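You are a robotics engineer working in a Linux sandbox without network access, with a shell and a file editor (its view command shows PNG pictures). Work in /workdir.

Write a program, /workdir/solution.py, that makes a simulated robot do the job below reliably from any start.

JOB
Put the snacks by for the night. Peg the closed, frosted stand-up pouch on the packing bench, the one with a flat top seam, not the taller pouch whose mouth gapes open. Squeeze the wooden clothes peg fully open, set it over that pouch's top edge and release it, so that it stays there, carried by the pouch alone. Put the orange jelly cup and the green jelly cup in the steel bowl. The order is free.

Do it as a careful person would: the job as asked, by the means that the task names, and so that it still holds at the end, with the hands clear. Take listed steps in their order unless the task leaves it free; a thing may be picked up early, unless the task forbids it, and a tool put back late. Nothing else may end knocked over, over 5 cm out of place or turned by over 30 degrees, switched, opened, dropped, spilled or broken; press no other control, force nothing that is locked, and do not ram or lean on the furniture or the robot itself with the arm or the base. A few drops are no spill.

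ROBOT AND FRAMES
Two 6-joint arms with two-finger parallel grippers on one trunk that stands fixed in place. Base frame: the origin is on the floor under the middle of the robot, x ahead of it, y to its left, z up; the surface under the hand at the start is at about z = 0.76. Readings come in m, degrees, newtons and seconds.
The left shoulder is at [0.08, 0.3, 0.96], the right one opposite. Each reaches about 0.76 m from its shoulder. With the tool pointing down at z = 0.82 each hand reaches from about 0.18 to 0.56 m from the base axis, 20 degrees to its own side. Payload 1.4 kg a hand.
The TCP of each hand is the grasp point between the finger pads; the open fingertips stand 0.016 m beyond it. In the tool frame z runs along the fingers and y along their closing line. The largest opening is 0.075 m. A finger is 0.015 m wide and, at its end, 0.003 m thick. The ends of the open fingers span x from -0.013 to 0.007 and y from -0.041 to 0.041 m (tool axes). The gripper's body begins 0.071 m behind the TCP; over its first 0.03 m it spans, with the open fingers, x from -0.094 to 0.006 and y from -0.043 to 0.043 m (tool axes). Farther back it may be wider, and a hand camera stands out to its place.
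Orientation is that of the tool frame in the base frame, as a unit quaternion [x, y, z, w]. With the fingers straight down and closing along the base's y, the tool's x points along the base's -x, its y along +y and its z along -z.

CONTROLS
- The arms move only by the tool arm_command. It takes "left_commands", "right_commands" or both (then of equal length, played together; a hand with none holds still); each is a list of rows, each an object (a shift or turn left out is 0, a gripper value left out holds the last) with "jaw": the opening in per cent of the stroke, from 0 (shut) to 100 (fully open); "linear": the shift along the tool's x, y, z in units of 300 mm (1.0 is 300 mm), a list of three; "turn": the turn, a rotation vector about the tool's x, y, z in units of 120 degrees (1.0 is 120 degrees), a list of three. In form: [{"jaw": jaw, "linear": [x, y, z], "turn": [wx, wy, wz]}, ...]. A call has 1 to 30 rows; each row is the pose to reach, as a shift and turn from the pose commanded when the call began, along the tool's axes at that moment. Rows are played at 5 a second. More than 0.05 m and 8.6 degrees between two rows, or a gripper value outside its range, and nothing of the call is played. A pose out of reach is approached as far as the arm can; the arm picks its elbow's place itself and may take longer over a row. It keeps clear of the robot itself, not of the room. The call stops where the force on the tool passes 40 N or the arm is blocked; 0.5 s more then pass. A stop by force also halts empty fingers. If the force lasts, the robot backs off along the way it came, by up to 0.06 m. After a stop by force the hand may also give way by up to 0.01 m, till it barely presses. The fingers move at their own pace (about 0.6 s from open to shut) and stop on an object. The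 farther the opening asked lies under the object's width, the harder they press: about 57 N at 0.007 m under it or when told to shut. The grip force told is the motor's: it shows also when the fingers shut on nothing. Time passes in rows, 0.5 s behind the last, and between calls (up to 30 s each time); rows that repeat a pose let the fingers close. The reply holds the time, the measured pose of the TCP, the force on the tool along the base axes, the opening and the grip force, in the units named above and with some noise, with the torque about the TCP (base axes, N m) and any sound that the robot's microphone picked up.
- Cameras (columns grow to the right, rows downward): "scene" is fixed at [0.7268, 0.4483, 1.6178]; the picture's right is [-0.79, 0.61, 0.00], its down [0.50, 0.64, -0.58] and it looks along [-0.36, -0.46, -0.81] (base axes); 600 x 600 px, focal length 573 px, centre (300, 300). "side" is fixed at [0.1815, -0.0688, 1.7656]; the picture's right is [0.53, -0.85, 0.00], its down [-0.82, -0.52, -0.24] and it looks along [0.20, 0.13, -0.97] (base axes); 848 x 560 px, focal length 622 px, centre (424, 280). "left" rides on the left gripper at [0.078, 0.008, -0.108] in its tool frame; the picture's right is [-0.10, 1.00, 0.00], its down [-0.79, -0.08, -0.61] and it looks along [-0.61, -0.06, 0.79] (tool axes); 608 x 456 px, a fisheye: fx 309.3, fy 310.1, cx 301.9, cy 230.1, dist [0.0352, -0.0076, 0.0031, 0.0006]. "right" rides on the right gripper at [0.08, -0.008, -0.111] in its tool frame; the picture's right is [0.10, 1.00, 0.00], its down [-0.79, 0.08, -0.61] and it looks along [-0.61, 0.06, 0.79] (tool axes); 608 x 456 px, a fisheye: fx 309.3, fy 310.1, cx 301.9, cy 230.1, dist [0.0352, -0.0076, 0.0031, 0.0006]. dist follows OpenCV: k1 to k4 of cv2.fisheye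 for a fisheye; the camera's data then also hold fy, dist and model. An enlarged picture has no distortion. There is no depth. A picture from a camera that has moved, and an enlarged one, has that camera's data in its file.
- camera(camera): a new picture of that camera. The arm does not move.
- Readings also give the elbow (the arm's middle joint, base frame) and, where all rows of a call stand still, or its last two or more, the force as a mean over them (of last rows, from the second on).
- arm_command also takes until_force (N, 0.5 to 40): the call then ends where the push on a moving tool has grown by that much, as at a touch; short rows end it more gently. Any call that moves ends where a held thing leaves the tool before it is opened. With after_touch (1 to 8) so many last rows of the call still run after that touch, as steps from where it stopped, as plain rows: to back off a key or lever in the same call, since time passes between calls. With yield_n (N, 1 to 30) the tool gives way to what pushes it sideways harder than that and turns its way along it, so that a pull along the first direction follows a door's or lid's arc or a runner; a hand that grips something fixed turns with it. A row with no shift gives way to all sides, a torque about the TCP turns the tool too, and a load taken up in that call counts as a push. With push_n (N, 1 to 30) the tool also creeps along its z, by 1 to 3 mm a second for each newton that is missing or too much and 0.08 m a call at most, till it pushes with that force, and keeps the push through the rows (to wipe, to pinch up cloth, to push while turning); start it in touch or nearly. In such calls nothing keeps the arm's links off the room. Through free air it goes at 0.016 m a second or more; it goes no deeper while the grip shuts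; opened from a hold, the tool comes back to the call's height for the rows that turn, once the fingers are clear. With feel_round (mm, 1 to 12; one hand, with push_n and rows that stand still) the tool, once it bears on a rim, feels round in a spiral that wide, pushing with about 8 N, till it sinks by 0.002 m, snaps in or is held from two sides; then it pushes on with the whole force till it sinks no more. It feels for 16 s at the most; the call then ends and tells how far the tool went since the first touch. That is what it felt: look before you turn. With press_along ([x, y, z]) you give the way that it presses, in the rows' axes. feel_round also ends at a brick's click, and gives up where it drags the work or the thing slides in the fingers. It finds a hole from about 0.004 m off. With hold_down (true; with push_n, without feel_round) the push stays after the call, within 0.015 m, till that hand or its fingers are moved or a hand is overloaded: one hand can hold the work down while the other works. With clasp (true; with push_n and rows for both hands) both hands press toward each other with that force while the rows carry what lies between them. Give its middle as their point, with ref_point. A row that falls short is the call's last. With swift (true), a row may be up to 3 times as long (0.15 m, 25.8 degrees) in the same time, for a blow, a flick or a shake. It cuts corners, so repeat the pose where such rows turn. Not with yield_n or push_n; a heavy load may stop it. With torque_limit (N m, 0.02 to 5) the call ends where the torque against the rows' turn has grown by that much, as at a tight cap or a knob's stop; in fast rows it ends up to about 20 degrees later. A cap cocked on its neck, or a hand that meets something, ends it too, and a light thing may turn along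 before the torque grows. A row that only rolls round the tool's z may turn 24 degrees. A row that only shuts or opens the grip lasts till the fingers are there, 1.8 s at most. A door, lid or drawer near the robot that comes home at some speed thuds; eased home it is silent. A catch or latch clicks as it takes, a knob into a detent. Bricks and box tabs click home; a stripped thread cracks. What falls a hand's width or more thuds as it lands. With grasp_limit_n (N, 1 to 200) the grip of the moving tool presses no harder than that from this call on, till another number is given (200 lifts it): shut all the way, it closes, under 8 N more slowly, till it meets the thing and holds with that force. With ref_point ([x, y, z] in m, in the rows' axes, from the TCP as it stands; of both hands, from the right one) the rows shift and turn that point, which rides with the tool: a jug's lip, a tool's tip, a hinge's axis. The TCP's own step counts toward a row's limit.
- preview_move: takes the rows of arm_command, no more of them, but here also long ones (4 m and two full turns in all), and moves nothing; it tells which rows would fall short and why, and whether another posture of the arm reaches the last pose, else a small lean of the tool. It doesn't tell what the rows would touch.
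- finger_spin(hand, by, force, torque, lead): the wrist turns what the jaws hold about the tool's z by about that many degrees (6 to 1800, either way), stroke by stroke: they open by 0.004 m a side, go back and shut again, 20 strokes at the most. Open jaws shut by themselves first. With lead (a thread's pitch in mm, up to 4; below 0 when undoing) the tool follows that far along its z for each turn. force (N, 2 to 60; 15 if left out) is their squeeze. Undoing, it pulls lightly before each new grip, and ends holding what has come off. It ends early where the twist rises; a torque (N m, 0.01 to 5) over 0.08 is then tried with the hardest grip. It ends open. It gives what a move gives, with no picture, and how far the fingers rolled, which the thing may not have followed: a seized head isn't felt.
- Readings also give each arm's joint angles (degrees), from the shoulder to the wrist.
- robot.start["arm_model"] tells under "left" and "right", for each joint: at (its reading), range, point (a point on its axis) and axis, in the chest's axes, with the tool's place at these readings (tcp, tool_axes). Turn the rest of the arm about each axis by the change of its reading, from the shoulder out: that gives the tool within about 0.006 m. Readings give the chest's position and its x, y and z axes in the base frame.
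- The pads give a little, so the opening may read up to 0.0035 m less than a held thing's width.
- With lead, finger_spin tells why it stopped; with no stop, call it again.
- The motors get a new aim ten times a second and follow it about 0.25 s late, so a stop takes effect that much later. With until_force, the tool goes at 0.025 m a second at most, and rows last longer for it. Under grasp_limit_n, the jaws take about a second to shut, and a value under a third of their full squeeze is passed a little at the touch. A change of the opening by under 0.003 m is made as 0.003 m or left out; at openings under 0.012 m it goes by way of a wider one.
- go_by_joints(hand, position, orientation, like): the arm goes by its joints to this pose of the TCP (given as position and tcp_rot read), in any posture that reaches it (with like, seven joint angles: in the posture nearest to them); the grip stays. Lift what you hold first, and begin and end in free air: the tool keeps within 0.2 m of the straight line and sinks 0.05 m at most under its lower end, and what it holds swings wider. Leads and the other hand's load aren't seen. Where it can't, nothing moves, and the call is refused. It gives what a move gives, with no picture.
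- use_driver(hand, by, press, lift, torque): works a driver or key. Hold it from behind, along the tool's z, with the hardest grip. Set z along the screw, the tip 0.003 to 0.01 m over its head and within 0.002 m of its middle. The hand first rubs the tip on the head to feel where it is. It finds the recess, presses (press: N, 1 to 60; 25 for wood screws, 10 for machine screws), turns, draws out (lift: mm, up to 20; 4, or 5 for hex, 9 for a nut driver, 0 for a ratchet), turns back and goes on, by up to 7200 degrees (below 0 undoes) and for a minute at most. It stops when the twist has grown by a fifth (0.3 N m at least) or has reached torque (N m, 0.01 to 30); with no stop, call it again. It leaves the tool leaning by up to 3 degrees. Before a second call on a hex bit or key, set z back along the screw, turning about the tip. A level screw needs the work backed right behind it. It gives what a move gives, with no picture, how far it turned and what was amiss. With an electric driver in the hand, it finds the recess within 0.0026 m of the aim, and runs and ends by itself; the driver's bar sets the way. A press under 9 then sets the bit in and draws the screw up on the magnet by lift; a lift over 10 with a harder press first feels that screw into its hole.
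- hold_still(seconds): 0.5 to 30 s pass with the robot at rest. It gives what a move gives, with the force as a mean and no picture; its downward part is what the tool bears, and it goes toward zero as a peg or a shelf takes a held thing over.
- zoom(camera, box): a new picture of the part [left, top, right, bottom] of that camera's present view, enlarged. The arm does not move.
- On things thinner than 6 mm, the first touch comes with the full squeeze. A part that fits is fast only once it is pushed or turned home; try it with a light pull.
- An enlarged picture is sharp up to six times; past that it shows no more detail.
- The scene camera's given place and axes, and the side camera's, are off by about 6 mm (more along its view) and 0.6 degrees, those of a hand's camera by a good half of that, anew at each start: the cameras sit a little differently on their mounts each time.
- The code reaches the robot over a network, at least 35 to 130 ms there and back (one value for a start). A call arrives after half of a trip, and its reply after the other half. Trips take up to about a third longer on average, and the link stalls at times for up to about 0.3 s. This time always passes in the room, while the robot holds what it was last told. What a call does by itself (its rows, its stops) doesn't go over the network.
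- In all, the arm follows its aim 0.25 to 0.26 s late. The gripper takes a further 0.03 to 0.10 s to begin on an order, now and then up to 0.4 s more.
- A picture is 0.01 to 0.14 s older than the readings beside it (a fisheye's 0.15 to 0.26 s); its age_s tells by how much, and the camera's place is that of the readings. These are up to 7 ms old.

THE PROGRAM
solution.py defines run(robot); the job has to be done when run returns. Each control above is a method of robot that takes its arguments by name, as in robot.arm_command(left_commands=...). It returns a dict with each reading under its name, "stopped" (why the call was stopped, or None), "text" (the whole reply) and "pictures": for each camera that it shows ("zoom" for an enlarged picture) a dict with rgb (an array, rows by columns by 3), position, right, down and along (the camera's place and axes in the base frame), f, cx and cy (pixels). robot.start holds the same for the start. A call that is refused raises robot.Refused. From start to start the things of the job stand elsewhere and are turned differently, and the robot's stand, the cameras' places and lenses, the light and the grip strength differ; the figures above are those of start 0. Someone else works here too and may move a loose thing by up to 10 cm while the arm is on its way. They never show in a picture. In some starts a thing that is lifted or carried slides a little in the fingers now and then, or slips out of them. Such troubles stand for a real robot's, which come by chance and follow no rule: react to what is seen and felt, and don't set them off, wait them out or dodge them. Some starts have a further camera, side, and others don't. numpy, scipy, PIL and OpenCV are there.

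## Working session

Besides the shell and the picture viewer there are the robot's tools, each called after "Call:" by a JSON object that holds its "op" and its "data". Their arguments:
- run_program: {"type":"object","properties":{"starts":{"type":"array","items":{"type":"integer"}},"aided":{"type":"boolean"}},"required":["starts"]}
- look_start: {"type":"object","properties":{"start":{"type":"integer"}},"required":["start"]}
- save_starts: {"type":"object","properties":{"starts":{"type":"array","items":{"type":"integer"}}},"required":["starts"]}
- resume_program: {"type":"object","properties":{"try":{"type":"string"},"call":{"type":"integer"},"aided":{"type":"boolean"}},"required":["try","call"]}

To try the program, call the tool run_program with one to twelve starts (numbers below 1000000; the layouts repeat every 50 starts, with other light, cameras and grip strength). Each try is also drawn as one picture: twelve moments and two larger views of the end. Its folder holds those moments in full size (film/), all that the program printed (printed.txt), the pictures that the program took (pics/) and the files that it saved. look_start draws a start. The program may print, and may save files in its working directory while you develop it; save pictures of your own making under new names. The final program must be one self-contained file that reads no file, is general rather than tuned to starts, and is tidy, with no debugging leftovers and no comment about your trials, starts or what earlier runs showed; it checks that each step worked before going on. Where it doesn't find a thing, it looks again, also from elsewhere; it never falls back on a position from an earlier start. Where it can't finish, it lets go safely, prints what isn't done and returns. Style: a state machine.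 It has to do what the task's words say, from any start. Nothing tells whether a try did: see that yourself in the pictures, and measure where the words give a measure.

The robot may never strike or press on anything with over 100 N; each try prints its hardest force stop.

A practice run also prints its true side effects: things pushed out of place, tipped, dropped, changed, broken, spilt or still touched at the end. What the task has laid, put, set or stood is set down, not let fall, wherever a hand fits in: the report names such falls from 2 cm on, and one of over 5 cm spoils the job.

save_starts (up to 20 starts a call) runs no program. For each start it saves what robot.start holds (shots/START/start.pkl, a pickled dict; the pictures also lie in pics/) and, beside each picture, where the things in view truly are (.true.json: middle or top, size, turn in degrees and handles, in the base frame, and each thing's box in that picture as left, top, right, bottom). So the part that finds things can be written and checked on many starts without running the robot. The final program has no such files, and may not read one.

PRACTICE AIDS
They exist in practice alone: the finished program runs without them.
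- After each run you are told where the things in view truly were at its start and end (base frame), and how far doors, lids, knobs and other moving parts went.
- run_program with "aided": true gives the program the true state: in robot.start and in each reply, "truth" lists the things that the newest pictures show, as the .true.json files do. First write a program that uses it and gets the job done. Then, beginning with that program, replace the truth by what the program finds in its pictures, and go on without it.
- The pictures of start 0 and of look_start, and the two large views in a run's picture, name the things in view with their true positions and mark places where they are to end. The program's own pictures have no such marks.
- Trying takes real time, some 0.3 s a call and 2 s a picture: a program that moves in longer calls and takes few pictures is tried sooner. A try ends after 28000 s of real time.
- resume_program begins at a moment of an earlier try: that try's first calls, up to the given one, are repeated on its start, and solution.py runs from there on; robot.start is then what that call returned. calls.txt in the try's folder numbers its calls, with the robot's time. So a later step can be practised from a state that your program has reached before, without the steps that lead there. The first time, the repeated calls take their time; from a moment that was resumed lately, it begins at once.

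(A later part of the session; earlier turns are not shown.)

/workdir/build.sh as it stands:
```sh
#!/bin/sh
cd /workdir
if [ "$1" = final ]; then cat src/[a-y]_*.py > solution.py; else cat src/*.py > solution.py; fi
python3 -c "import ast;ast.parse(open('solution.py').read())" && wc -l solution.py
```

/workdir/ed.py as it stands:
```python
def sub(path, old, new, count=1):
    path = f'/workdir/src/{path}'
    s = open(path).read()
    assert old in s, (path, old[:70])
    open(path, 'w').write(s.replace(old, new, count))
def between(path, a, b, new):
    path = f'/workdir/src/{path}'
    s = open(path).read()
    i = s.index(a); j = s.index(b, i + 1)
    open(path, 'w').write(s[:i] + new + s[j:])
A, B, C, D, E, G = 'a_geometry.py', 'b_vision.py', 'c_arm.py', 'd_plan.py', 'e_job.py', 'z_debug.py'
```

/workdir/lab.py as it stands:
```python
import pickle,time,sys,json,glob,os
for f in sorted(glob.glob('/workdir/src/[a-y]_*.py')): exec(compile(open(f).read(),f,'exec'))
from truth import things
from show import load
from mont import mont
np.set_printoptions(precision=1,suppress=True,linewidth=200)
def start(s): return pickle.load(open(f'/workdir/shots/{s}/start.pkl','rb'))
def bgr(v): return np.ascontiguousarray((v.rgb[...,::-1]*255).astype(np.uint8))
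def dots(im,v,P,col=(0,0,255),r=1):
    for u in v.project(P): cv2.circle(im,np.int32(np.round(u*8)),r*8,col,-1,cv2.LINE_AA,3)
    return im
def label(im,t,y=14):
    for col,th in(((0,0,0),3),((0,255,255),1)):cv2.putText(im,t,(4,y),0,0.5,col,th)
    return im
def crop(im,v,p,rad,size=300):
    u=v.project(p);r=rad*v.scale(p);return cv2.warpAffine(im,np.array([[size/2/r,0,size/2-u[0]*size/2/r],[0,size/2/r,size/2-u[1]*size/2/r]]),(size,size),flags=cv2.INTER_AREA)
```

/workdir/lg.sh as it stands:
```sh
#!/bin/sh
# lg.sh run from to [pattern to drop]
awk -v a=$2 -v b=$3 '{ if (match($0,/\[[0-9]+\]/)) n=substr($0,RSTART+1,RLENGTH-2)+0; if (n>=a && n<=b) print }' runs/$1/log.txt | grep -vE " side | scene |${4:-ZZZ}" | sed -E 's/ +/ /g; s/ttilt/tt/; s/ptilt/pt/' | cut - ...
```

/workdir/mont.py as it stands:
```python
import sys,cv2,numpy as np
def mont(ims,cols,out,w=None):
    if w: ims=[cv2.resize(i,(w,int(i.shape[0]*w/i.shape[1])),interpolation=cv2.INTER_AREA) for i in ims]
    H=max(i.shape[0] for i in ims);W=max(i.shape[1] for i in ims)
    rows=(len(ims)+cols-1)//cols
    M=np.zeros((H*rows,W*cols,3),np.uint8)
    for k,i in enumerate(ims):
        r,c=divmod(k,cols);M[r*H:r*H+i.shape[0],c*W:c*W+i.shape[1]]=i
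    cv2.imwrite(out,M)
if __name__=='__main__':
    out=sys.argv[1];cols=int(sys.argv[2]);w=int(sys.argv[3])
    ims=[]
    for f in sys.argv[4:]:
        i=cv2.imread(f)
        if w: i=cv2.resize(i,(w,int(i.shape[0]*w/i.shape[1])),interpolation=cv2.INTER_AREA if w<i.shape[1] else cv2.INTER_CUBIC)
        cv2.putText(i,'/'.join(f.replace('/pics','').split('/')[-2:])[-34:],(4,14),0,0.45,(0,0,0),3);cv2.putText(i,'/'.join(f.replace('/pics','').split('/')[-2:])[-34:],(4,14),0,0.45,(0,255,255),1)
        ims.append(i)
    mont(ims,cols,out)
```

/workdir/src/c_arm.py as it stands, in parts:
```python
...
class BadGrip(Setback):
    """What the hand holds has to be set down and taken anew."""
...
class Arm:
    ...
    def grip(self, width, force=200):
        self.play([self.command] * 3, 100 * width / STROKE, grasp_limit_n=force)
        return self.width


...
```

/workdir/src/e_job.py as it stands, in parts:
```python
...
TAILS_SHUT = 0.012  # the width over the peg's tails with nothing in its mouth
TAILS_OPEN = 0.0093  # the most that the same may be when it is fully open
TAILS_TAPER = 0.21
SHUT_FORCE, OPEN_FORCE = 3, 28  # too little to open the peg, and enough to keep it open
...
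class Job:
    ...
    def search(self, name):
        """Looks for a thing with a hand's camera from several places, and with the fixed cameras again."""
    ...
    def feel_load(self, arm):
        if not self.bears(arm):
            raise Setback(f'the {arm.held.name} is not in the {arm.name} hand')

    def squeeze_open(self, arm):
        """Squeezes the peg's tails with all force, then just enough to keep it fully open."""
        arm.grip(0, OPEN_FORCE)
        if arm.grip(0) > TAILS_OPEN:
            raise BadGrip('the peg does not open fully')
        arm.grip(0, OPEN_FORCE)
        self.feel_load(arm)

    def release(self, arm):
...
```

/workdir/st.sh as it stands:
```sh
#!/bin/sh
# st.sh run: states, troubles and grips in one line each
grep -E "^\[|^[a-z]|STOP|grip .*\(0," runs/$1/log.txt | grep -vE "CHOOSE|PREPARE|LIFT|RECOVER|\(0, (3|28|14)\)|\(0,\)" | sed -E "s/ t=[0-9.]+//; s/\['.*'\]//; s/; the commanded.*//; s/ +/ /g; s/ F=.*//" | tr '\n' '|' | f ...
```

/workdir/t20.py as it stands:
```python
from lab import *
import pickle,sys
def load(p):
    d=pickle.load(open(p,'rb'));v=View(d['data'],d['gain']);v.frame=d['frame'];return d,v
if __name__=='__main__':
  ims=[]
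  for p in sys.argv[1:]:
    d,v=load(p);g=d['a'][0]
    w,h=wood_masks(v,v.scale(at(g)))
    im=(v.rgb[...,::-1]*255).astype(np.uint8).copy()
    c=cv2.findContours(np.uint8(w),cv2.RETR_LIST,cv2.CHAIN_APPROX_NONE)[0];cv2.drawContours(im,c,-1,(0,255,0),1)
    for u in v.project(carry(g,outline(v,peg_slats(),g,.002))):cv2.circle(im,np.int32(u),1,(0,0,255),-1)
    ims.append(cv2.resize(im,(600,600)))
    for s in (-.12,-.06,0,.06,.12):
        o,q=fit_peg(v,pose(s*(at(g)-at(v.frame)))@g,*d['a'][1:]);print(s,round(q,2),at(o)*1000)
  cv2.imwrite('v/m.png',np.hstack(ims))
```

```bash
cd /workdir; cat > p1.py <<'E'
from ed import *
sub(E,'''TAILS_OPEN = 0.0093  # the most that the same may be when it is fully open
''','''TAILS_OPEN = (0.0052, 0.0093)  # the same when it is fully open: the less, the nearer to its end it is held
''')
sub(E,'''        if arm.grip(0) > TAILS_OPEN:
            raise BadGrip('the peg does not open fully')
        arm.grip(0, OPEN_FORCE)
        self.feel_load(arm)
''','''        width = arm.grip(0)
        arm.grip(0, OPEN_FORCE)
        self.feel_load(arm)
        if not TAILS_OPEN[0] < width < TAILS_OPEN[1]:
            raise BadGrip('the peg is not held so that it opens well')
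''')
E
python3 p1.py; rm todo.txt; ./build.sh
```

```text
1773 solution.py
```

Call:
{"op": "run_program", "data": {"starts": [69,111,112,116], "aided": true}}

```text
start 69: the program ran to its end; ended at 746 s after 491 calls; force stops 1, the hardest at 40 N; side effects: none; picture: runs/095_start69/film.png
truly, at the start (base frame, m): clothes peg jaw middle [0.447, 0.04, 0.769], turned to -0.0 degrees (shut 0.0, open 12.0); clothes peg middle [0.451, 0.042, 0.763], turned -154.0 degrees; green wafer roll pouch middle [0.554, 0.132, 0.84], turned 96.0 degrees; jelly cup middle [0.358, 0.133, 0.771], turned -118.0 degrees; steel mixing bowl middle [0.704, -0.132, 0.805], turned 143.0 degrees; jelly cup middle [0.433, -0.022, 0.771], turned 2.0 degrees; sealer timer dial middle [0.561, -0.365, 0.791], turned to 0.0 degrees (shut 0.0, open 240.0); memo pad middle [0.579, 0.33, 0.764], turned -110.0 degrees; clear wrapper middle [0.621, 0.361, 0.76], its own corners [[0.588, 0.399, 0.76], [0.58, 0.33, 0.76], [0.655, 0.322, 0.76], [0.662, 0.391, 0.76]], 100% lying open; sealer arm middle [0.713, -0.37, 0.902], turned to -0.0 degrees (shut 0.0, open 20.0); heat sealer middle [0.73, -0.37, 0.809], turned -90.0 degrees; tea carton flap middle [0.727, 0.212, 0.768], turned to 52.0 degrees (shut 0.0, open 88.0); foil tea packet middle [0.795, 0.217, 0.77], turned 94.0 degrees; tea carton middle [0.793, 0.217, 0.772], turned 94.0 degrees
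truly, at the end (base frame, m): clothes peg jaw middle [0.539, 0.176, 0.948], turned to 5.5 degrees (shut 0.0, open 12.0); clothes peg middle [0.546, 0.176, 0.953], turned 52.0 degrees; green wafer roll pouch middle [0.553, 0.132, 0.84], turned 97.0 degrees; jelly cup middle [0.739, -0.159, 0.784], turned -90.0 degrees; steel mixing bowl middle [0.703, -0.135, 0.805], turned 148.0 degrees; jelly cup middle [0.702, -0.11, 0.775], turned -60.0 degrees; sealer timer dial middle [0.561, -0.365, 0.791], turned to 0.0 degrees (shut 0.0, open 240.0); memo pad middle [0.579, 0.33, 0.764], turned -110.0 degrees; sealer arm middle [0.713, -0.37, 0.902], turned to -0.0 degrees (shut 0.0, open 20.0); clear wrapper middle [0.621, 0.361, 0.76], its own corners [[0.588, 0.399, 0.76], [0.58, 0.33, 0.76], [0.655, 0.322, 0.76], [0.662, 0.391, 0.76]], 100% lying open
truly, parts that move: clothes peg jaw turns from 0 (shut) to 12 (open) degrees: -0 at the start, -0 to 12 on the way, 5.5 at the end; sealer timer dial turns from 0 (shut) to 240 (open) degrees: 0 at the start, 0 to 0 on the way, 0 at the end; sealer arm turns from 0 (shut) to 20 (open) degrees: -0 at the start, -0 to -0 on the way, -0 at the end; tea carton flap turns from 0 (shut) to 88 (open) degrees: 52 at the start, 52 to 52 on the way, 52 at the end
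take: the orange is not where it was
take: the fingers do not get to the peg
take: the fingers do not get to the peg
take: the fingers do not get to the peg
take: the fingers do not get to the peg
take: the fingers do not get to the peg
take: the fingers do not get to the peg
   STOP stopped in row 1 (left hand): the force on the tool passed its limit at 40 N (the readings are from after the stop); the commanded pose is now
lift: the peg is not in the left hand
All done.

start 111: the program ran to its end; ended at 407 s after 231 calls; force stops 0; side effects: none; picture: runs/095_start111/film.png
truly, at the start (base frame, m): clothes peg jaw middle [0.419, 0.044, 0.769], turned to -0.0 degrees (shut 0.0, open 12.0); clothes peg middle [0.415, 0.041, 0.763], turned 36.0 degrees; green wafer roll pouch middle [0.54, 0.138, 0.84], turned -7.0 degrees; jelly cup middle [0.464, 0.263, 0.771], turned -106.0 degrees; steel mixing bowl middle [0.705, -0.173, 0.805], turned -140.0 degrees; jelly cup middle [0.482, -0.205, 0.771], turned 116.0 degrees; sealer timer dial middle [0.611, -0.415, 0.791], turned to 0.0 degrees (shut 0.0, open 240.0); memo pad middle [0.629, 0.28, 0.764], turned -110.0 degrees; clear wrapper middle [0.671, 0.311, 0.76], its own corners [[0.638, 0.349, 0.76], [0.63, 0.28, 0.76], [0.705, 0.272, 0.76], [0.712, 0.341, 0.76]], 100% lying open; sealer arm middle [0.763, -0.42, 0.902], turned to -0.0 degrees (shut 0.0, open 20.0); heat sealer middle [0.78, -0.42, 0.809], turned -90.0 degrees; tea carton flap middle [0.777, 0.162, 0.768], turned to 52.0 degrees (shut 0.0, open 88.0)
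truly, at the end (base frame, m): clothes peg jaw middle [0.493, 0.141, 0.949], turned to 4.0 degrees (shut 0.0, open 12.0); clothes peg middle [0.495, 0.148, 0.953], turned 176.0 degrees; green wafer roll pouch middle [0.54, 0.139, 0.84], turned -8.0 degrees; jelly cup middle [0.7, -0.149, 0.775], turned -140.0 degrees; steel mixing bowl middle [0.705, -0.173, 0.805], turned -140.0 degrees; jelly cup middle [0.72, -0.191, 0.775], turned 134.0 degrees; sealer timer dial middle [0.611, -0.415, 0.791], turned to 0.0 degrees (shut 0.0, open 240.0); memo pad middle [0.629, 0.28, 0.764], turned -110.0 degrees; clear wrapper middle [0.671, 0.311, 0.76], its own corners [[0.638, 0.349, 0.76], [0.63, 0.28, 0.76], [0.705, 0.272, 0.76], [0.712, 0.341, 0.76]], 100% lying open; sealer arm middle [0.763, -0.42, 0.902], turned to -0.0 degrees (shut 0.0, open 20.0)
truly, parts that move: clothes peg jaw turns from 0 (shut) to 12 (open) degrees: -0 at the start, -0 to 12 on the way, 4 at the end; sealer timer dial turns from 0 (shut) to 240 (open) degrees: 0 at the start, 0 to 0 on the way, 0 at the end; sealer arm turns from 0 (shut) to 20 (open) degrees: -0 at the start, -0 to -0 on the way, -0 at the end; tea carton flap turns from 0 (shut) to 88 (open) degrees: 52 at the start, 52 to 52 on the way, 52 at the end
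All done.

start 112: the program ran to its end; ended at 449 s after 243 calls; force stops 0; side effects: none; picture: runs/095_start112/film.png
truly, at the start (base frame, m): clothes peg jaw middle [0.375, 0.012, 0.769], turned to -0.0 degrees (shut 0.0, open 12.0); clothes peg middle [0.371, 0.009, 0.763], turned 36.0 degrees; green wafer roll pouch middle [0.493, 0.103, 0.84], turned 24.0 degrees; jelly cup middle [0.338, 0.112, 0.771], turned 29.0 degrees; steel mixing bowl middle [0.616, -0.201, 0.805], turned 111.0 degrees; jelly cup middle [0.447, -0.187, 0.771], turned 110.0 degrees; memo pad middle [0.579, 0.28, 0.764], turned -110.0 degrees; sealer timer dial middle [0.561, -0.415, 0.791], turned to 0.0 degrees (shut 0.0, open 240.0); clear wrapper middle [0.621, 0.311, 0.76], its own corners [[0.588, 0.349, 0.76], [0.58, 0.28, 0.76], [0.655, 0.272, 0.76], [0.662, 0.341, 0.76]], 100% lying open; sealer arm middle [0.713, -0.42, 0.902], turned to -0.0 degrees (shut 0.0, open 20.0); heat sealer middle [0.73, -0.42, 0.809], turned -90.0 degrees; tea carton flap middle [0.727, 0.162, 0.768], turned to 52.0 degrees (shut 0.0, open 88.0); foil tea packet middle [0.795, 0.167, 0.77], turned 94.0 degrees; tea carton middle [0.793, 0.167, 0.772], turned 94.0 degrees
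truly, at the end (base frame, m): clothes peg jaw middle [0.45, 0.083, 0.948], turned to 4.1 degrees (shut 0.0, open 12.0); clothes peg middle [0.448, 0.089, 0.953], turned -155.0 degrees; green wafer roll pouch middle [0.492, 0.104, 0.84], turned 22.0 degrees; jelly cup middle [0.61, -0.174, 0.775], turned -88.0 degrees; steel mixing bowl middle [0.616, -0.201, 0.805], turned 110.0 degrees; jelly cup middle [0.618, -0.207, 0.775], turned 19.0 degrees; sealer timer dial middle [0.561, -0.415, 0.791], turned to 0.0 degrees (shut 0.0, open 240.0); memo pad middle [0.579, 0.28, 0.764], turned -110.0 degrees; clear wrapper middle [0.621, 0.311, 0.76], its own corners [[0.588, 0.349, 0.76], [0.58, 0.28, 0.76], [0.655, 0.272, 0.76], [0.662, 0.341, 0.76]], 100% lying open; sealer arm middle [0.713, -0.42, 0.902], turned to -0.0 degrees (shut 0.0, open 20.0)
truly, parts that move: clothes peg jaw turns from 0 (shut) to 12 (open) degrees: -0 at the start, -0 to 12 on the way, 4.1 at the end; sealer timer dial turns from 0 (shut) to 240 (open) degrees: 0 at the start, 0 to 0 on the way, 0 at the end; sealer arm turns from 0 (shut) to 20 (open) degrees: -0 at the start, -0 to -0 on the way, -0 at the end; tea carton flap turns from 0 (shut) to 88 (open) degrees: 52 at the start, 52 to 52 on the way, 52 at the end
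take: the peg is not where it was
All done.

start 116: the program ran to its end; ended at 414 s after 233 calls; force stops 0; side effects: none; picture: runs/095_start116/film.png
truly, at the start (base frame, m): clothes peg jaw middle [0.43, 0.088, 0.769], turned to -0.0 degrees (shut 0.0, open 12.0); clothes peg middle [0.425, 0.087, 0.763], turned 9.0 degrees; green wafer roll pouch middle [0.549, 0.181, 0.84], turned -66.0 degrees; jelly cup middle [0.364, 0.317, 0.771], turned -86.0 degrees; steel mixing bowl middle [0.658, -0.167, 0.805], turned -7.0 degrees; jelly cup middle [0.362, -0.155, 0.771], turned -140.0 degrees; sealer timer dial middle [0.511, -0.365, 0.791], turned to 0.0 degrees (shut 0.0, open 240.0); memo pad middle [0.529, 0.33, 0.764], turned -110.0 degrees; clear wrapper middle [0.571, 0.361, 0.76], its own corners [[0.538, 0.399, 0.76], [0.53, 0.33, 0.76], [0.605, 0.322, 0.76], [0.612, 0.391, 0.76]], 100% lying open; sealer arm middle [0.663, -0.37, 0.902], turned to -0.0 degrees (shut 0.0, open 20.0); heat sealer middle [0.68, -0.37, 0.809], turned -90.0 degrees; tea carton flap middle [0.677, 0.212, 0.768], turned to 52.0 degrees (shut 0.0, open 88.0); foil tea packet middle [0.745, 0.217, 0.77], turned 94.0 degrees; tea carton middle [0.743, 0.217, 0.772], turned 94.0 degrees; spiral biscuit middle [0.807, 0.437, 0.777], turned 137.0 degrees; spiral biscuit middle [0.802, 0.463, 0.791], turned 128.0 degrees
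truly, at the end (base frame, m): clothes peg jaw middle [0.526, 0.219, 0.948], turned to 4.3 degrees (shut 0.0, open 12.0); clothes peg middle [0.532, 0.222, 0.953], turned 116.0 degrees; green wafer roll pouch middle [0.549, 0.181, 0.84], turned -65.0 degrees; jelly cup middle [0.652, -0.19, 0.775], turned -114.0 degrees; steel mixing bowl middle [0.658, -0.167, 0.805], turned -7.0 degrees; jelly cup middle [0.65, -0.15, 0.775], turned -170.0 degrees; sealer timer dial middle [0.511, -0.365, 0.791], turned to 0.0 degrees (shut 0.0, open 240.0); memo pad middle [0.529, 0.33, 0.764], turned -110.0 degrees; sealer arm middle [0.663, -0.37, 0.902], turned to -0.0 degrees (shut 0.0, open 20.0); clear wrapper middle [0.571, 0.361, 0.76], its own corners [[0.538, 0.399, 0.76], [0.53, 0.33, 0.76], [0.605, 0.322, 0.76], [0.612, 0.391, 0.76]], 100% lying open; heat sealer middle [0.68, -0.37, 0.809], turned -90.0 degrees; tea carton flap middle [0.677, 0.212, 0.768], turned to 52.0 degrees (shut 0.0, open 88.0)
truly, parts that move: clothes peg jaw turns from 0 (shut) to 12 (open) degrees: -0 at the start, -0 to 12 on the way, 4.3 at the end; sealer timer dial turns from 0 (shut) to 240 (open) degrees: 0 at the start, 0 to 0 on the way, 0 at the end; sealer arm turns from 0 (shut) to 20 (open) degrees: -0 at the start, -0 to -0 on the way, -0 at the end; tea carton flap turns from 0 (shut) to 88 (open) degrees: 52 at the start, 52 to 52 on the way, 52 at the end
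no side
All done.
```

```bash
cd /workdir; ./st.sh 095_start69
```

```text
[9] INSPECT None|[17] TAKE right| [26] grip right (0, 18) -> 0.0269|[27] PUT_IN_BOWL right|[48] INSPECT right|[55] TAKE right|take: the orange is not where it was|[63] INSPECT right|[70] TAKE right| [79] grip right (0, 18) -> 0.0269|[80] PUT_IN_BOWL right|[99] INSPECT right|[106] TAKE left| [117] grip left (0, 200) -> 0.0086|[118] RELAY left|[135] INSPECT left|[142] TAKE left|take: the fingers do not get to the peg|[170] INSPECT left|[177] TAKE left|take: the fingers do not get to the peg|[205] INSPECT left|[212] TAKE left|take: the fingers do not get to the peg|[241] INSPECT left|[248] TAKE left|take: the fingers do not get to the peg|[276] INSPECT left|[283] TAKE left|take: the fingers do not get to the peg|[312] INSPECT left|[319] TAKE left|take: the fingers do not get to the peg|[348] INSPECT left|[355] TAKE left| STOP stopped in row 1 (left hand): the force on the tool passed its limit at 40 N (the readings are from after the stop)| [377] grip left (0, 200) -> 0.0183|lift: the peg is not in the left hand|[384] INSPECT left|[391] TAKE left| [401] grip left (0, 200) -> 0.0109|[402] RELAY left|[413] INSPECT left|[420] TAKE left| [440] grip left (0, 200) -> 0.0074|[445] APPROACH left|[447] HOVER left|[462] FEEL_EDGE left|[479] STRADDLE left|[482] EASE left| [484] grip left (0, 6) -> 0.0094|[484] LET_GO left|[487] CHECK_PEG left|
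```

```bash
cd /workdir; ./lg.sh 095_start69 142 166 "ZZZ" 200 | head -50; ./lg.sh 095_start69 355 378 "ZZZ" 200 | head -50
```

```text
[142] t=214.7 TAKE ['peg'] left
 [143] grip left (0.028,) -> 0.0277 F=0.0
 [145] #89 left peg q=0.91 at [400.7 14. 768.5] err [-11.3 -21. 0.5] yaw 0.5 tt 90 intool [-7.9 -3.1 57.1] up [-0.5 57. 6.2]
 [145] #90 left peg q=0.95 at [400.6 14.5 766.7] err [-11.4 -20.5 -1.3] yaw 0.7 tt 90 intool [-8.6 -3.6 58.8] up [-2.8 57.2 -2.1]
 [146] line left left [-2.9 -0.8 -0. 0.6 0. 0.3] F=[-2.0, 5.3, 1.0] w=0.0277
 [147] #91 left peg q=0.97 at [399.4 14.2 763.1] err [-12.6 -20.8 -4.9] yaw 0.7 tt 90 intool [ 8.6 -2.5 77. ] up [-3.7 57.2 -1.6]
 [147] #92 left peg q=0.97 at [399.4 14.2 763.1] err [-12.6 -20.8 -4.9] yaw 0.7 tt 90 intool [ 8.6 -2.5 77. ] up [-3.7 57.2 -1.6]
 [148] line left left [ 2.8 -1.3 2.5 0.1 0.2 -0. ] F=[-0.3, 0.6, 1.0] w=0.0277
 [149] line left left [-1.4 -1. -0.3 -0.1 -0. -0.2] F=[0.8, -2.2, -0.2] w=0.0277
 [150] #93 left peg q=0.94 at [399.2 19.1 763.2] err [-12.8 -15.9 -4.8] yaw 0.8 tt 90 intool [15.1 -5.1 45.8] up [-1. 57.2 -3.7]
 [150] #94 left peg q=0.94 at [399.3 19.1 763.1] err [-12.7 -15.9 -4.9] yaw 0.8 tt 90 intool [15.1 -5.1 45.9] up [-0.9 57.2 -3.7]
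 [151] line left left [-0.2 0.6 3.7 0.1 -0.1 -0.3] F=[-4.2, 3.8, 5.1] w=0.0277
 [152] #95 left peg q=0.95 at [399. 20.6 763.1] err [-13. -14.4 -4.9] yaw 0.9 tt 90 intool [15.3 -1.7 28.2] up [-1.4 57.2 -2.6]
 [152] #96 left peg q=0.95 at [399. 20.6 763.1] err [-13. -14.4 -4.9] yaw 0.9 tt 90 intool [15.3 -1.7 28.2] up [-1.4 57.2 -2.6]
 [153] line left left [ 0.9 -1.4 4.1 0.3 -0.1 -0.3] F=[-2.6, -2.0, 5.1] w=0.0277
 [154] #97 left peg q=0.97 at [399.1 20.2 762.5] err [-12.9 -14.8 -5.5] yaw 0.9 tt 90 intool [15.2 -1.8 28.6] up [-0.8 57.2 -2.5]
 [154] #98 left peg q=0.97 at [399.1 20.2 762.5] err [-12.9 -14.8 -5.5] yaw 0.9 tt 90 intool [15.2 -1.8 28.6] up [-0.8 57.2 -2.5]
 [155] line left left [ 0.2 -0.9 4.2 0.4 0. 0.4] F=[-5.3, -0.3, 6.2] w=0.0277
 [156] #99 left peg q=0.96 at [399.5 20.4 762.5] err [-12.5 -14.6 -5.5] yaw 1.0 tt 90 intool [15.6 -1.4 28.2] up [-1.8 57.2 -2.1]
 [156] #100 left peg q=0.96 at [399.5 20.4 762.5] err [-12.5 -14.6 -5.5] yaw 1.0 tt 90 intool [15.6 -1.4 28.2] up [-1.8 57.2 -2.1]
 [157] line left left [ 0.8 -0.7 3.7 0.3 -0.1 -0. ] F=[-6.6, 2.3, 7.2] w=0.0277
 [158] #101 left peg q=0.95 at [399.4 20.7 762.2] err [-12.6 -14.3 -5.8] yaw 1.0 tt 90 intool [15.4 -1.6 28.2] up [-1.5 57.2 -2.4]
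 [158] #102 left peg q=0.95 at [399.4 20.7 762.2] err [-12.6 -14.3 -5.8] yaw 1.0 tt 90 intool [15.4 -1.6 28.2] up [-1.5 57.2 -2.4]
 [159] line left left [ 0.7 -1.1 3.9 0.3 -0.1 -0. ] F=[-4.6, -1.6, 8.4] w=0.0277
 [160] #103 left peg q=0.95 at [399.6 20.6 761.9] err [-12.4 -14.4 -6.1] yaw 0.9 tt 90 intool [15.3 -1.6 28.2] up [-1. 57.3 -2.2]
 [160] #104 left peg q=0.95 at [399.6 20.6 761.9] err [-12.4 -14.4 -6.1] yaw 0.9 tt 90 intool [15.3 -1.6 28.2] up [-1. 57.3 -2.2]
 [161] line left left [ 0.3 -1.2 4. 0.4 -0.2 -0. ] F=[-4.0, -7.0, 10.2] w=0.0273
 [162] #105 left peg q=0.95 at [399.8 20.8 761.8] err [-12.2 -14.2 -6.2] yaw 1.0 tt 90 intool [15.3 -1.8 28.3] up [-0.8 57.2 -2.4]
 [162] #106 left peg q=0.95 at [399.8 20.8 761.8] err [-12.2 -14.2 -6.2] yaw 1.0 tt 90 intool [15.3 -1.8 28.3] up [-0.8 57.2 -2.4]
 [163] line left left [ 0.2 -0.8 3.7 0.4 -0.2 -0.5] F=[-8.0, -1.3, 10.0] w=0.0273
 [164] #107 left peg q=0.95 at [399.7 21.3 761.2] err [-12.3 -13.7 -6.8] yaw 1.0 tt 90 intool [15. -2.2 28.3] up [-0.9 57.2 -2.8]
 [164] #108 left peg q=0.95 at [399.7 21.3 761.2] err [-12.3 -13.7 -6.8] yaw 1.0 tt 90 intool [15. -2.2 28.3] up [-0.8 57.2 -2.8]
 [165] line left left [ 0.1 -1.1 3.9 0.4 -0.2 0.2] F=[-7.5, -4.6, 11.2] w=0.0273
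take: the fingers do not get to the peg
[165] t=249.2 RECOVER ['peg'] left
 [166] line left left [ -0.7 5.7 -35.1 -3.1 0.3 0.6] F=[0.5, -1.0, -2.3] w=0.0277
[355] t=505.9 TAKE ['peg'] left
 [356] grip left (0.028,) -> 0.0277 F=0.1
 [358] #251 left peg q=0.96 at [395.8 31.4 770.6] err [-10.2 -19.6 2.6] yaw 0.7 tt 90 intool [ -5.4 -10.3 58.2] up [ 1.1 57.3 -2.1]
 [358] #252 left peg q=0.96 at [395.8 31.4 770.6] err [-10.2 -19.6 2.6] yaw 0.7 tt 90 intool [ -5.4 -10.3 58.2] up [ 1.1 57.3 -2.1]
 [359] line left left [-0.2 -0.1 1.2 -0.2 -0.1 -0. ] F=[0.3, 1.9, 2.8] w=0.0277
 [360] #253 left peg q=0.95 at [395.1 30.7 769.9] err [-10.9 -20.3 1.9] yaw 0.8 tt 90 intool [14.4 -0. 74.8] up [-0.8 57.3 -1.9]
 [360] #254 left peg q=0.95 at [395.1 30.7 769.9] err [-10.9 -20.3 1.9] yaw 0.8 tt 90 intool [14.4 -0. 74.8] up [-0.8 57.3 -1.9]
 [361] line left left [ 0.3 -1.9 0.8 0.2 -0.4 -0. ] F=[-0.9, -0.3, 1.5] w=0.0277
 [362] #255 left peg q=0.94 at [395.1 34.9 768.6] err [-10.9 -16.1 0.6] yaw 1.1 tt 90 intool [15.7 -6.3 46.7] up [ 0. 57.2 -3.8]
 [362] #256 left peg q=0.94 at [395.2 34.9 768.5] err [-10.8 -16.1 0.5] yaw 1.1 tt 90 intool [15.6 -6.3 46.8] up [ 0.1 57.2 -3.8]
 [363] line left left [-0.6 -0.1 4.1 0.2 -0.2 -0.4] F=[-2.5, -2.0, 5.3] w=0.0277
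 [364] #257 left peg q=0.96 at [394.9 36.7 769.8] err [-11.1 -14.3 1.8] yaw 1.2 tt 90 intool [15.6 -2.9 27. ] up [-0.6 57.2 -3.2]
 [364] #258 left peg q=0.96 at [394.9 36.7 769.8] err [-11.1 -14.3 1.8] yaw 1.2 tt 90 intool [15.6 -2.9 27. ] up [-0.6 57.2 -3.2]
 [365] line left left [ 0.3 -1.6 2.8 0.3 -0.1 -0.3] F=[-4.4, -1.2, 6.4] w=0.0277
 [366] #259 left peg q=0.95 at [394.8 37. 769.4] err [-11.2 -14. 1.4] yaw 1.2 tt 90 intool [15.2 -2.8 27.1] up [-0.3 57.2 -3. ]
 [366] #260 left peg q=0.95 at [394.8 37. 769.4] err [-11.2 -14. 1.4] yaw 1.2 tt 90 intool [15.2 -2.8 27.1] up [-0.2 57.2 -3. ]
 [367] line left left [ 0.5 -1.7 3.3 0.3 -0.2 0. ] F=[-4.0, -2.7, 8.1] w=0.0277
 [368] #261 left peg q=0.96 at [394.8 37.1 768.8] err [-11.2 -13.9 0.8] yaw 1.2 tt 90 intool [15.3 -2.7 27.6] up [ 0.2 57.2 -2.7]
 [368] #262 left peg q=0.96 at [394.8 37.2 768.8] err [-11.2 -13.8 0.8] yaw 1.2 tt 90 intool [15.3 -2.7 27.6] up [ 0. 57.2 -2.7]
 [369] line left left [-0.3 -1.8 3.5 0.3 -0.1 -0.3] F=[-5.5, -3.0, 7.2] w=0.0277
 [370] #263 left peg q=0.96 at [395.2 37.4 769. ] err [-10.8 -13.6 1. ] yaw 1.2 tt 90 intool [15.6 -2.6 27.3] up [-0.4 57.2 -3. ]
 [370] #264 left peg q=0.96 at [395.3 37.4 769. ] err [-10.7 -13.6 1. ] yaw 1.2 tt 90 intool [15.6 -2.6 27.3] up [-0.4 57.2 -3. ]
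 [371] line left left [ 0.3 -1.4 2.5 0.3 -0. -0.2] F=[-7.8, -0.4, 10.4] w=0.0277
 [372] #265 left peg q=0.95 at [395.2 37.9 768.7] err [-10.8 -13.1 0.7] yaw 1.3 tt 90 intool [15.4 -2.7 26.8] up [-0.7 57.2 -3.1]
 [372] #266 left peg q=0.95 at [395.3 37.9 768.6] err [-10.7 -13.1 0.6] yaw 1.3 tt 90 intool [15.4 -2.7 26.8] up [-0.7 57.2 -3.1]
 [373] line left left [ 0.5 -1.5 2.7 0.3 -0. 0.2] F=[-8.5, -0.1, 10.9] w=0.0277
 [374] #267 left peg q=0.95 at [395.1 38.3 768.3] err [-10.9 -12.7 0.3] yaw 1.3 tt 90 intool [15.4 -2.6 26.9] up [-0.1 57.2 -2.7]
 [374] #268 left peg q=0.95 at [395.1 38.3 768.3] err [-10.9 -12.7 0.3] yaw 1.3 tt 90 intool [15.4 -2.6 26.9] up [-0.1 57.2 -2.7]
 [375] line left left [-0.1 -2. 2.9 0.2 0.1 -0.1] F=[-10.2, -2.1, 12.9] w=0.0273
 [376] #269 left peg q=0.96 at [395.3 38.5 768.3] err [-10.7 -12.5 0.3] yaw 1.3 tt 90 intool [15.5 -2.8 26.7] up [ 0. 57.2 -3. ]
 [376] #270 left peg q=0.96 at [395.3 38.5 768.3] err [-10.7 -12.5 0.3] yaw 1.3 tt 90 intool [15.5 -2.8 26.7] up [-0. 57.2 -3. ]
[376] t=534.2 LIFT ['peg'] left
 STOP stopped in row 1 (left hand): the force on the tool passed its limit at 40 N (the readings are from after the stop); the commanded pose is now the measured one
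 SOUND ['heard: thud']
 [377] grip left (0, 200) -> 0.0183 F=0.1 z=771.1
lift: the peg is not in the left hand
[377] t=536.6 RECOVER ['peg'] left
 [378] grip left (0.044,) -> 0.0441 F=0.0
```

```bash
cd /workdir; ls runs/095_start69/film | head -20; grep calibrate runs/095_start69/log.txt; cat > t52.py <<'E'
from t20 import *
for p in ['runs/095_start69/fit105.pkl','runs/095_start69/fit267.pkl']:
    d,v=load(p);T=d['tool'];print(T[:3]*[57.3,57.3,57.3,1000]); print(d['truth'])
E
python3 t52.py; python3 mont.py v/m.png 3 500 runs/095_start69/fit105_*.jpg runs/095_start69/fit267_*.jpg runs/095_start69/film/*0[4-7]*.*; grep -n "^\[4[0-4]" runs/095_start69/log.txt | head; ./lg.sh 095_start69 436 441
```

```text
00_0s.png
01_27s.png
02_58s.png
03_99s.png
04_137s.png
05_175s.png
06_225s.png
07_281s.png
08_349s.png
09_492s.png
10_608s.png
11_746s.png
  [1] calibrate [-0.  -3.  -6.4]
  [3] calibrate [-1.9 -1.  -2.6]
[[ 36.3  38.8  21.4 380.8]
 [ 33.7 -42.1  19.3   0.9]
 [ 28.8   0.4 -49.5 778.5]]
[{'name': 'clothes peg', 'centre': [0.412, 0.035, 0.765], 'size': [0.072, 0.01, 0.006], 'yaw': 42.0, 'tilt': 90, 'foot_top_z': [0.76, 0.77]}]
[[ 46.2  20.8  26.8 371.1]
 [ 18.2 -53.4  10.1  26.2]
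 [ 28.7   0.3 -49.6 783.9]]
[{'name': 'clothes peg', 'centre': [0.406, 0.051, 0.765], 'size': [0.072, 0.01, 0.006], 'yaw': 20.0, 'tilt': 90, 'foot_top_z': [0.76, 0.77]}]
50:[40] t=65.3 CHOOSE ['green', 'orange', 'peg'] right
55:[44] t=65.3 CHOOSE ['orange', 'peg'] right
582:[400] t=573.1 LIFT ['peg'] left
585:[402] t=577.2 RELAY ['peg'] left
593:[410] t=594.4 CHOOSE ['peg'] left
597:[413] t=594.4 INSPECT ['peg'] left
610:[420] t=598.7 TAKE ['peg'] left
638:[439] t=626.5 LIFT ['peg'] left
646:[445] t=635.3 APPROACH ['peg'] left
647:[447] t=644.1 HOVER ['peg'] left
 [436] line left left [-0.9 -2.8 3.5 0.5 0.4 0. ] F=[-4.4, -3.2, 8.7] w=0.0277
 [437] #307 left peg q=0.95 at [365.9 138.5 756.1] err [-13.1 -12.5 -11.9] yaw 0.2 tt 90 intool [13.8 -3.7 27.5] up [-1.6 57.2 -1.9]
 [437] #308 left peg q=0.95 at [365.9 138.5 756.1] err [-13.1 -12.5 -11.9] yaw 0.2 tt 90 intool [13.8 -3.7 27.5] up [-1.6 57.2 -1.9]
 [438] line left left [-0.8 -2.5 3.2 0.8 0. 0.5] F=[-5.5, -3.4, 10.1] w=0.0277
 [439] #309 left peg q=0.94 at [365.4 138.7 756.4] err [-13.6 -12.3 -11.6] yaw 0.6 tt 90 intool [14. -3.7 27.1] up [-3.9 57.1 -2.1]
 [439] #310 left peg q=0.94 at [365.4 138.7 756.4] err [-13.6 -12.3 -11.6] yaw 0.6 tt 90 intool [14. -3.7 27.1] up [-3.9 57.1 -2.1]
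[439] t=626.5 LIFT ['peg'] left
 SOUND ['heard: thud']
 [440] grip left (0, 200) -> 0.0074 F=49.9 z=756.5
 [441] grip left (0, 28) -> 0.0078 F=31.2 z=756.8
```

View /workdir/v/m.png

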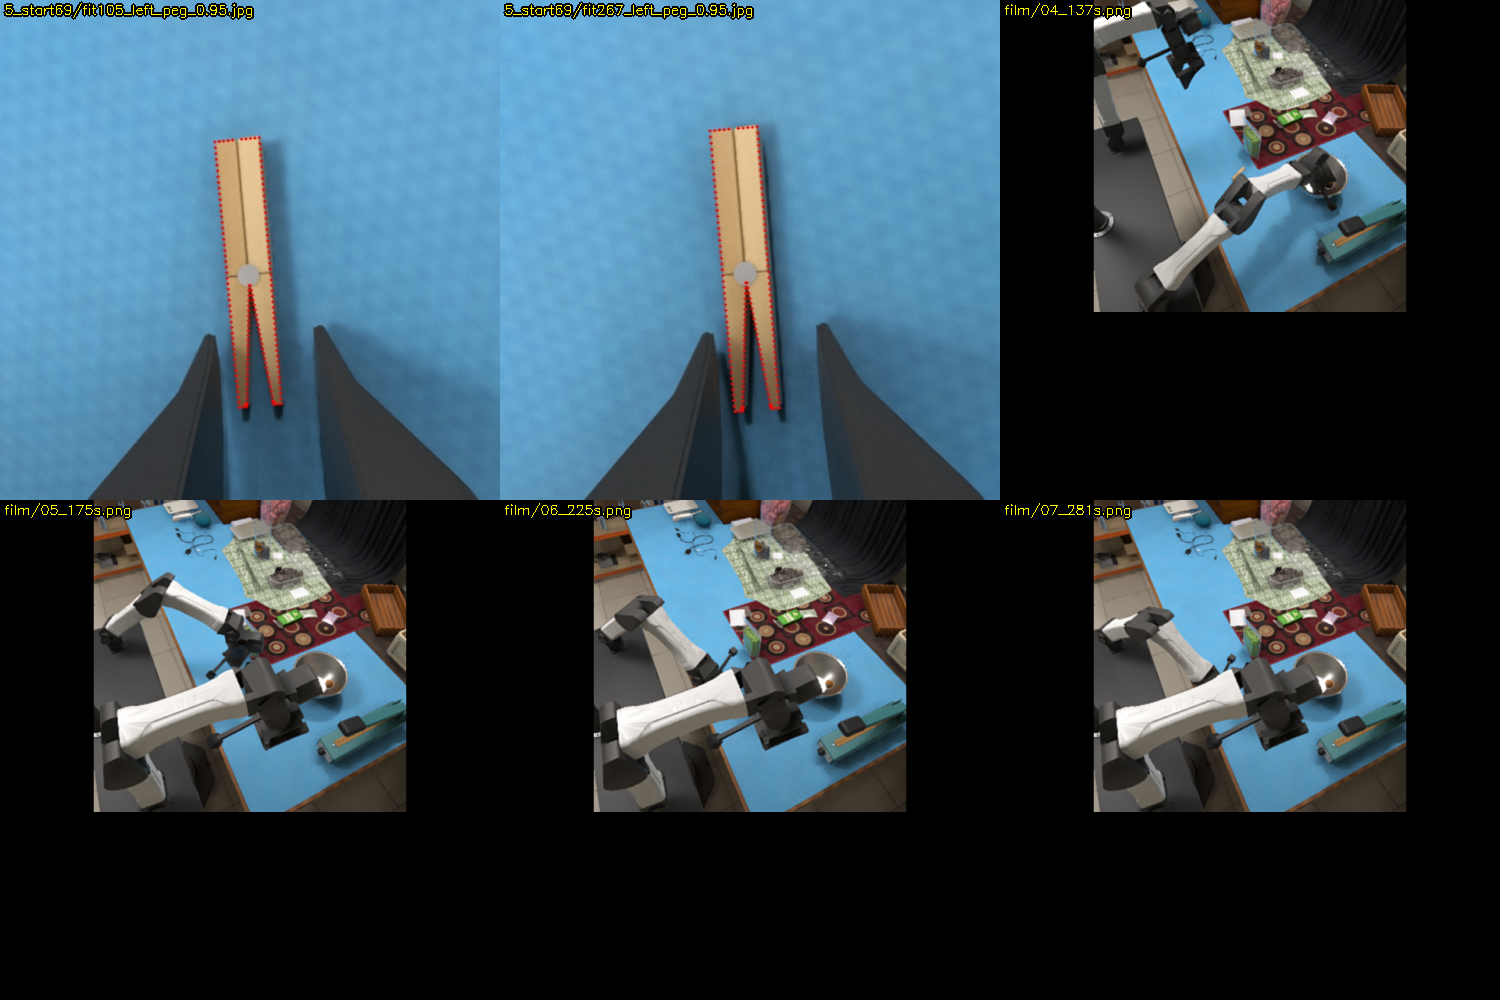

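```bash
cd /workdir; cat > t53.py <<'E'
import re,glob,sys
for lg in sorted(glob.glob('runs/08[4-9]*/log.txt')+glob.glob('runs/09*/log.txt')):
    on=False;out=[]
    for l in open(lg):
        if l.startswith('[') or l[0].islower():
            if on: out.append(name+' '.join(seq[2:]))
            on=' TAKE ' in l; seq=[]; last=None; name=''
        m=re.search(r'\[(\d+)\] #\d+ (left|right) (peg|green|orange) q=([\d.]+).*intool \[ *([-\d.]+) +([-\d.]+) +([-\d.]+)',l)
        if on and m:
            name=m[3][0]+':'
            if m[1]!=last: seq.append(m[7])
            last=m[1]
    print(lg[5:-8],' | '.join(out))
E
python3 t53.py | cut -c1-260
```

```text
086_start14 p:35.3 18. 15.5 | p:40.6 29.4 26.9 22.9 23.1 22.9 24.5 |  |  |  |  |  |  |  |  |  | 
086_start17 p:44.8 | p:38.6 17.9 | p:44.9 25.6
086_start18 p:35.3 18.1 18.1 | p:45.6 25.8 25.6
086_start69 p:42.8 20. 14.6 20.8 | p:34.1 19. 16.2 | p:33.5 21.6 16.7 | p: | p: | p: | p: | p: | p: | p:36.4 17.6 | p:39.6 17.5 | p:36.1 17.6 16.8
093_start14 p:35.7 16.7 | p:42. 31.5 26.9 25.9
093_start18 p:36.8 18.2 | p:47.2 25.9 26.1
093_start64 p:35.4 15.7 | p:43.3 28.8 26.4 26.2
094_start114 p:38. 17.2 | p:43. 28.7 26.3 | p:45.2 26.4
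094_start65 p:41.6 19.2 | p:46.4 26.4 26.3 26.5 25.7
094_start66 p:40.6 16.6 15.6 | p:44.7 22.9 | p:45.3 23.5
095_start111 g:40.6 24.5 23.5 | o:44.9 23.7 | o:42.1 23.4 | p:37.7 15.7 13.4 19.8 16.2 | p:42.6 28.7 26. 25.2
095_start112 g:43.7 23.2 21.7 | o:45.2 22.6 | p:46.8 | p:32. 16.3 | p:43.8 25.7 26.2 25.6
095_start116 g:42.7 22.7 | o:41.4 24.3 22.6 | o:46.5 22.7 | p:35.4 17.9 13.8 15.5 | p:46. 24. 23.9
095_start69 g:43.3 23.8 | o: | o:45.3 21.6 | p:40.2 22. | p:45.8 28.2 28.6 28.2 28.2 28.2 28.3 28.3 | p:46. 27.9 28. 28.2 28.1 27.9 28. 27.9 | p:45.4 27.8 28. 27.7 28.3 28.2 28.2 27.9 | p:47.8 28.5 28.2 27.9 28. 28.2 28.1 27.9 | p:44.6 28.4 28.6 28.4 28.3 28. 
```

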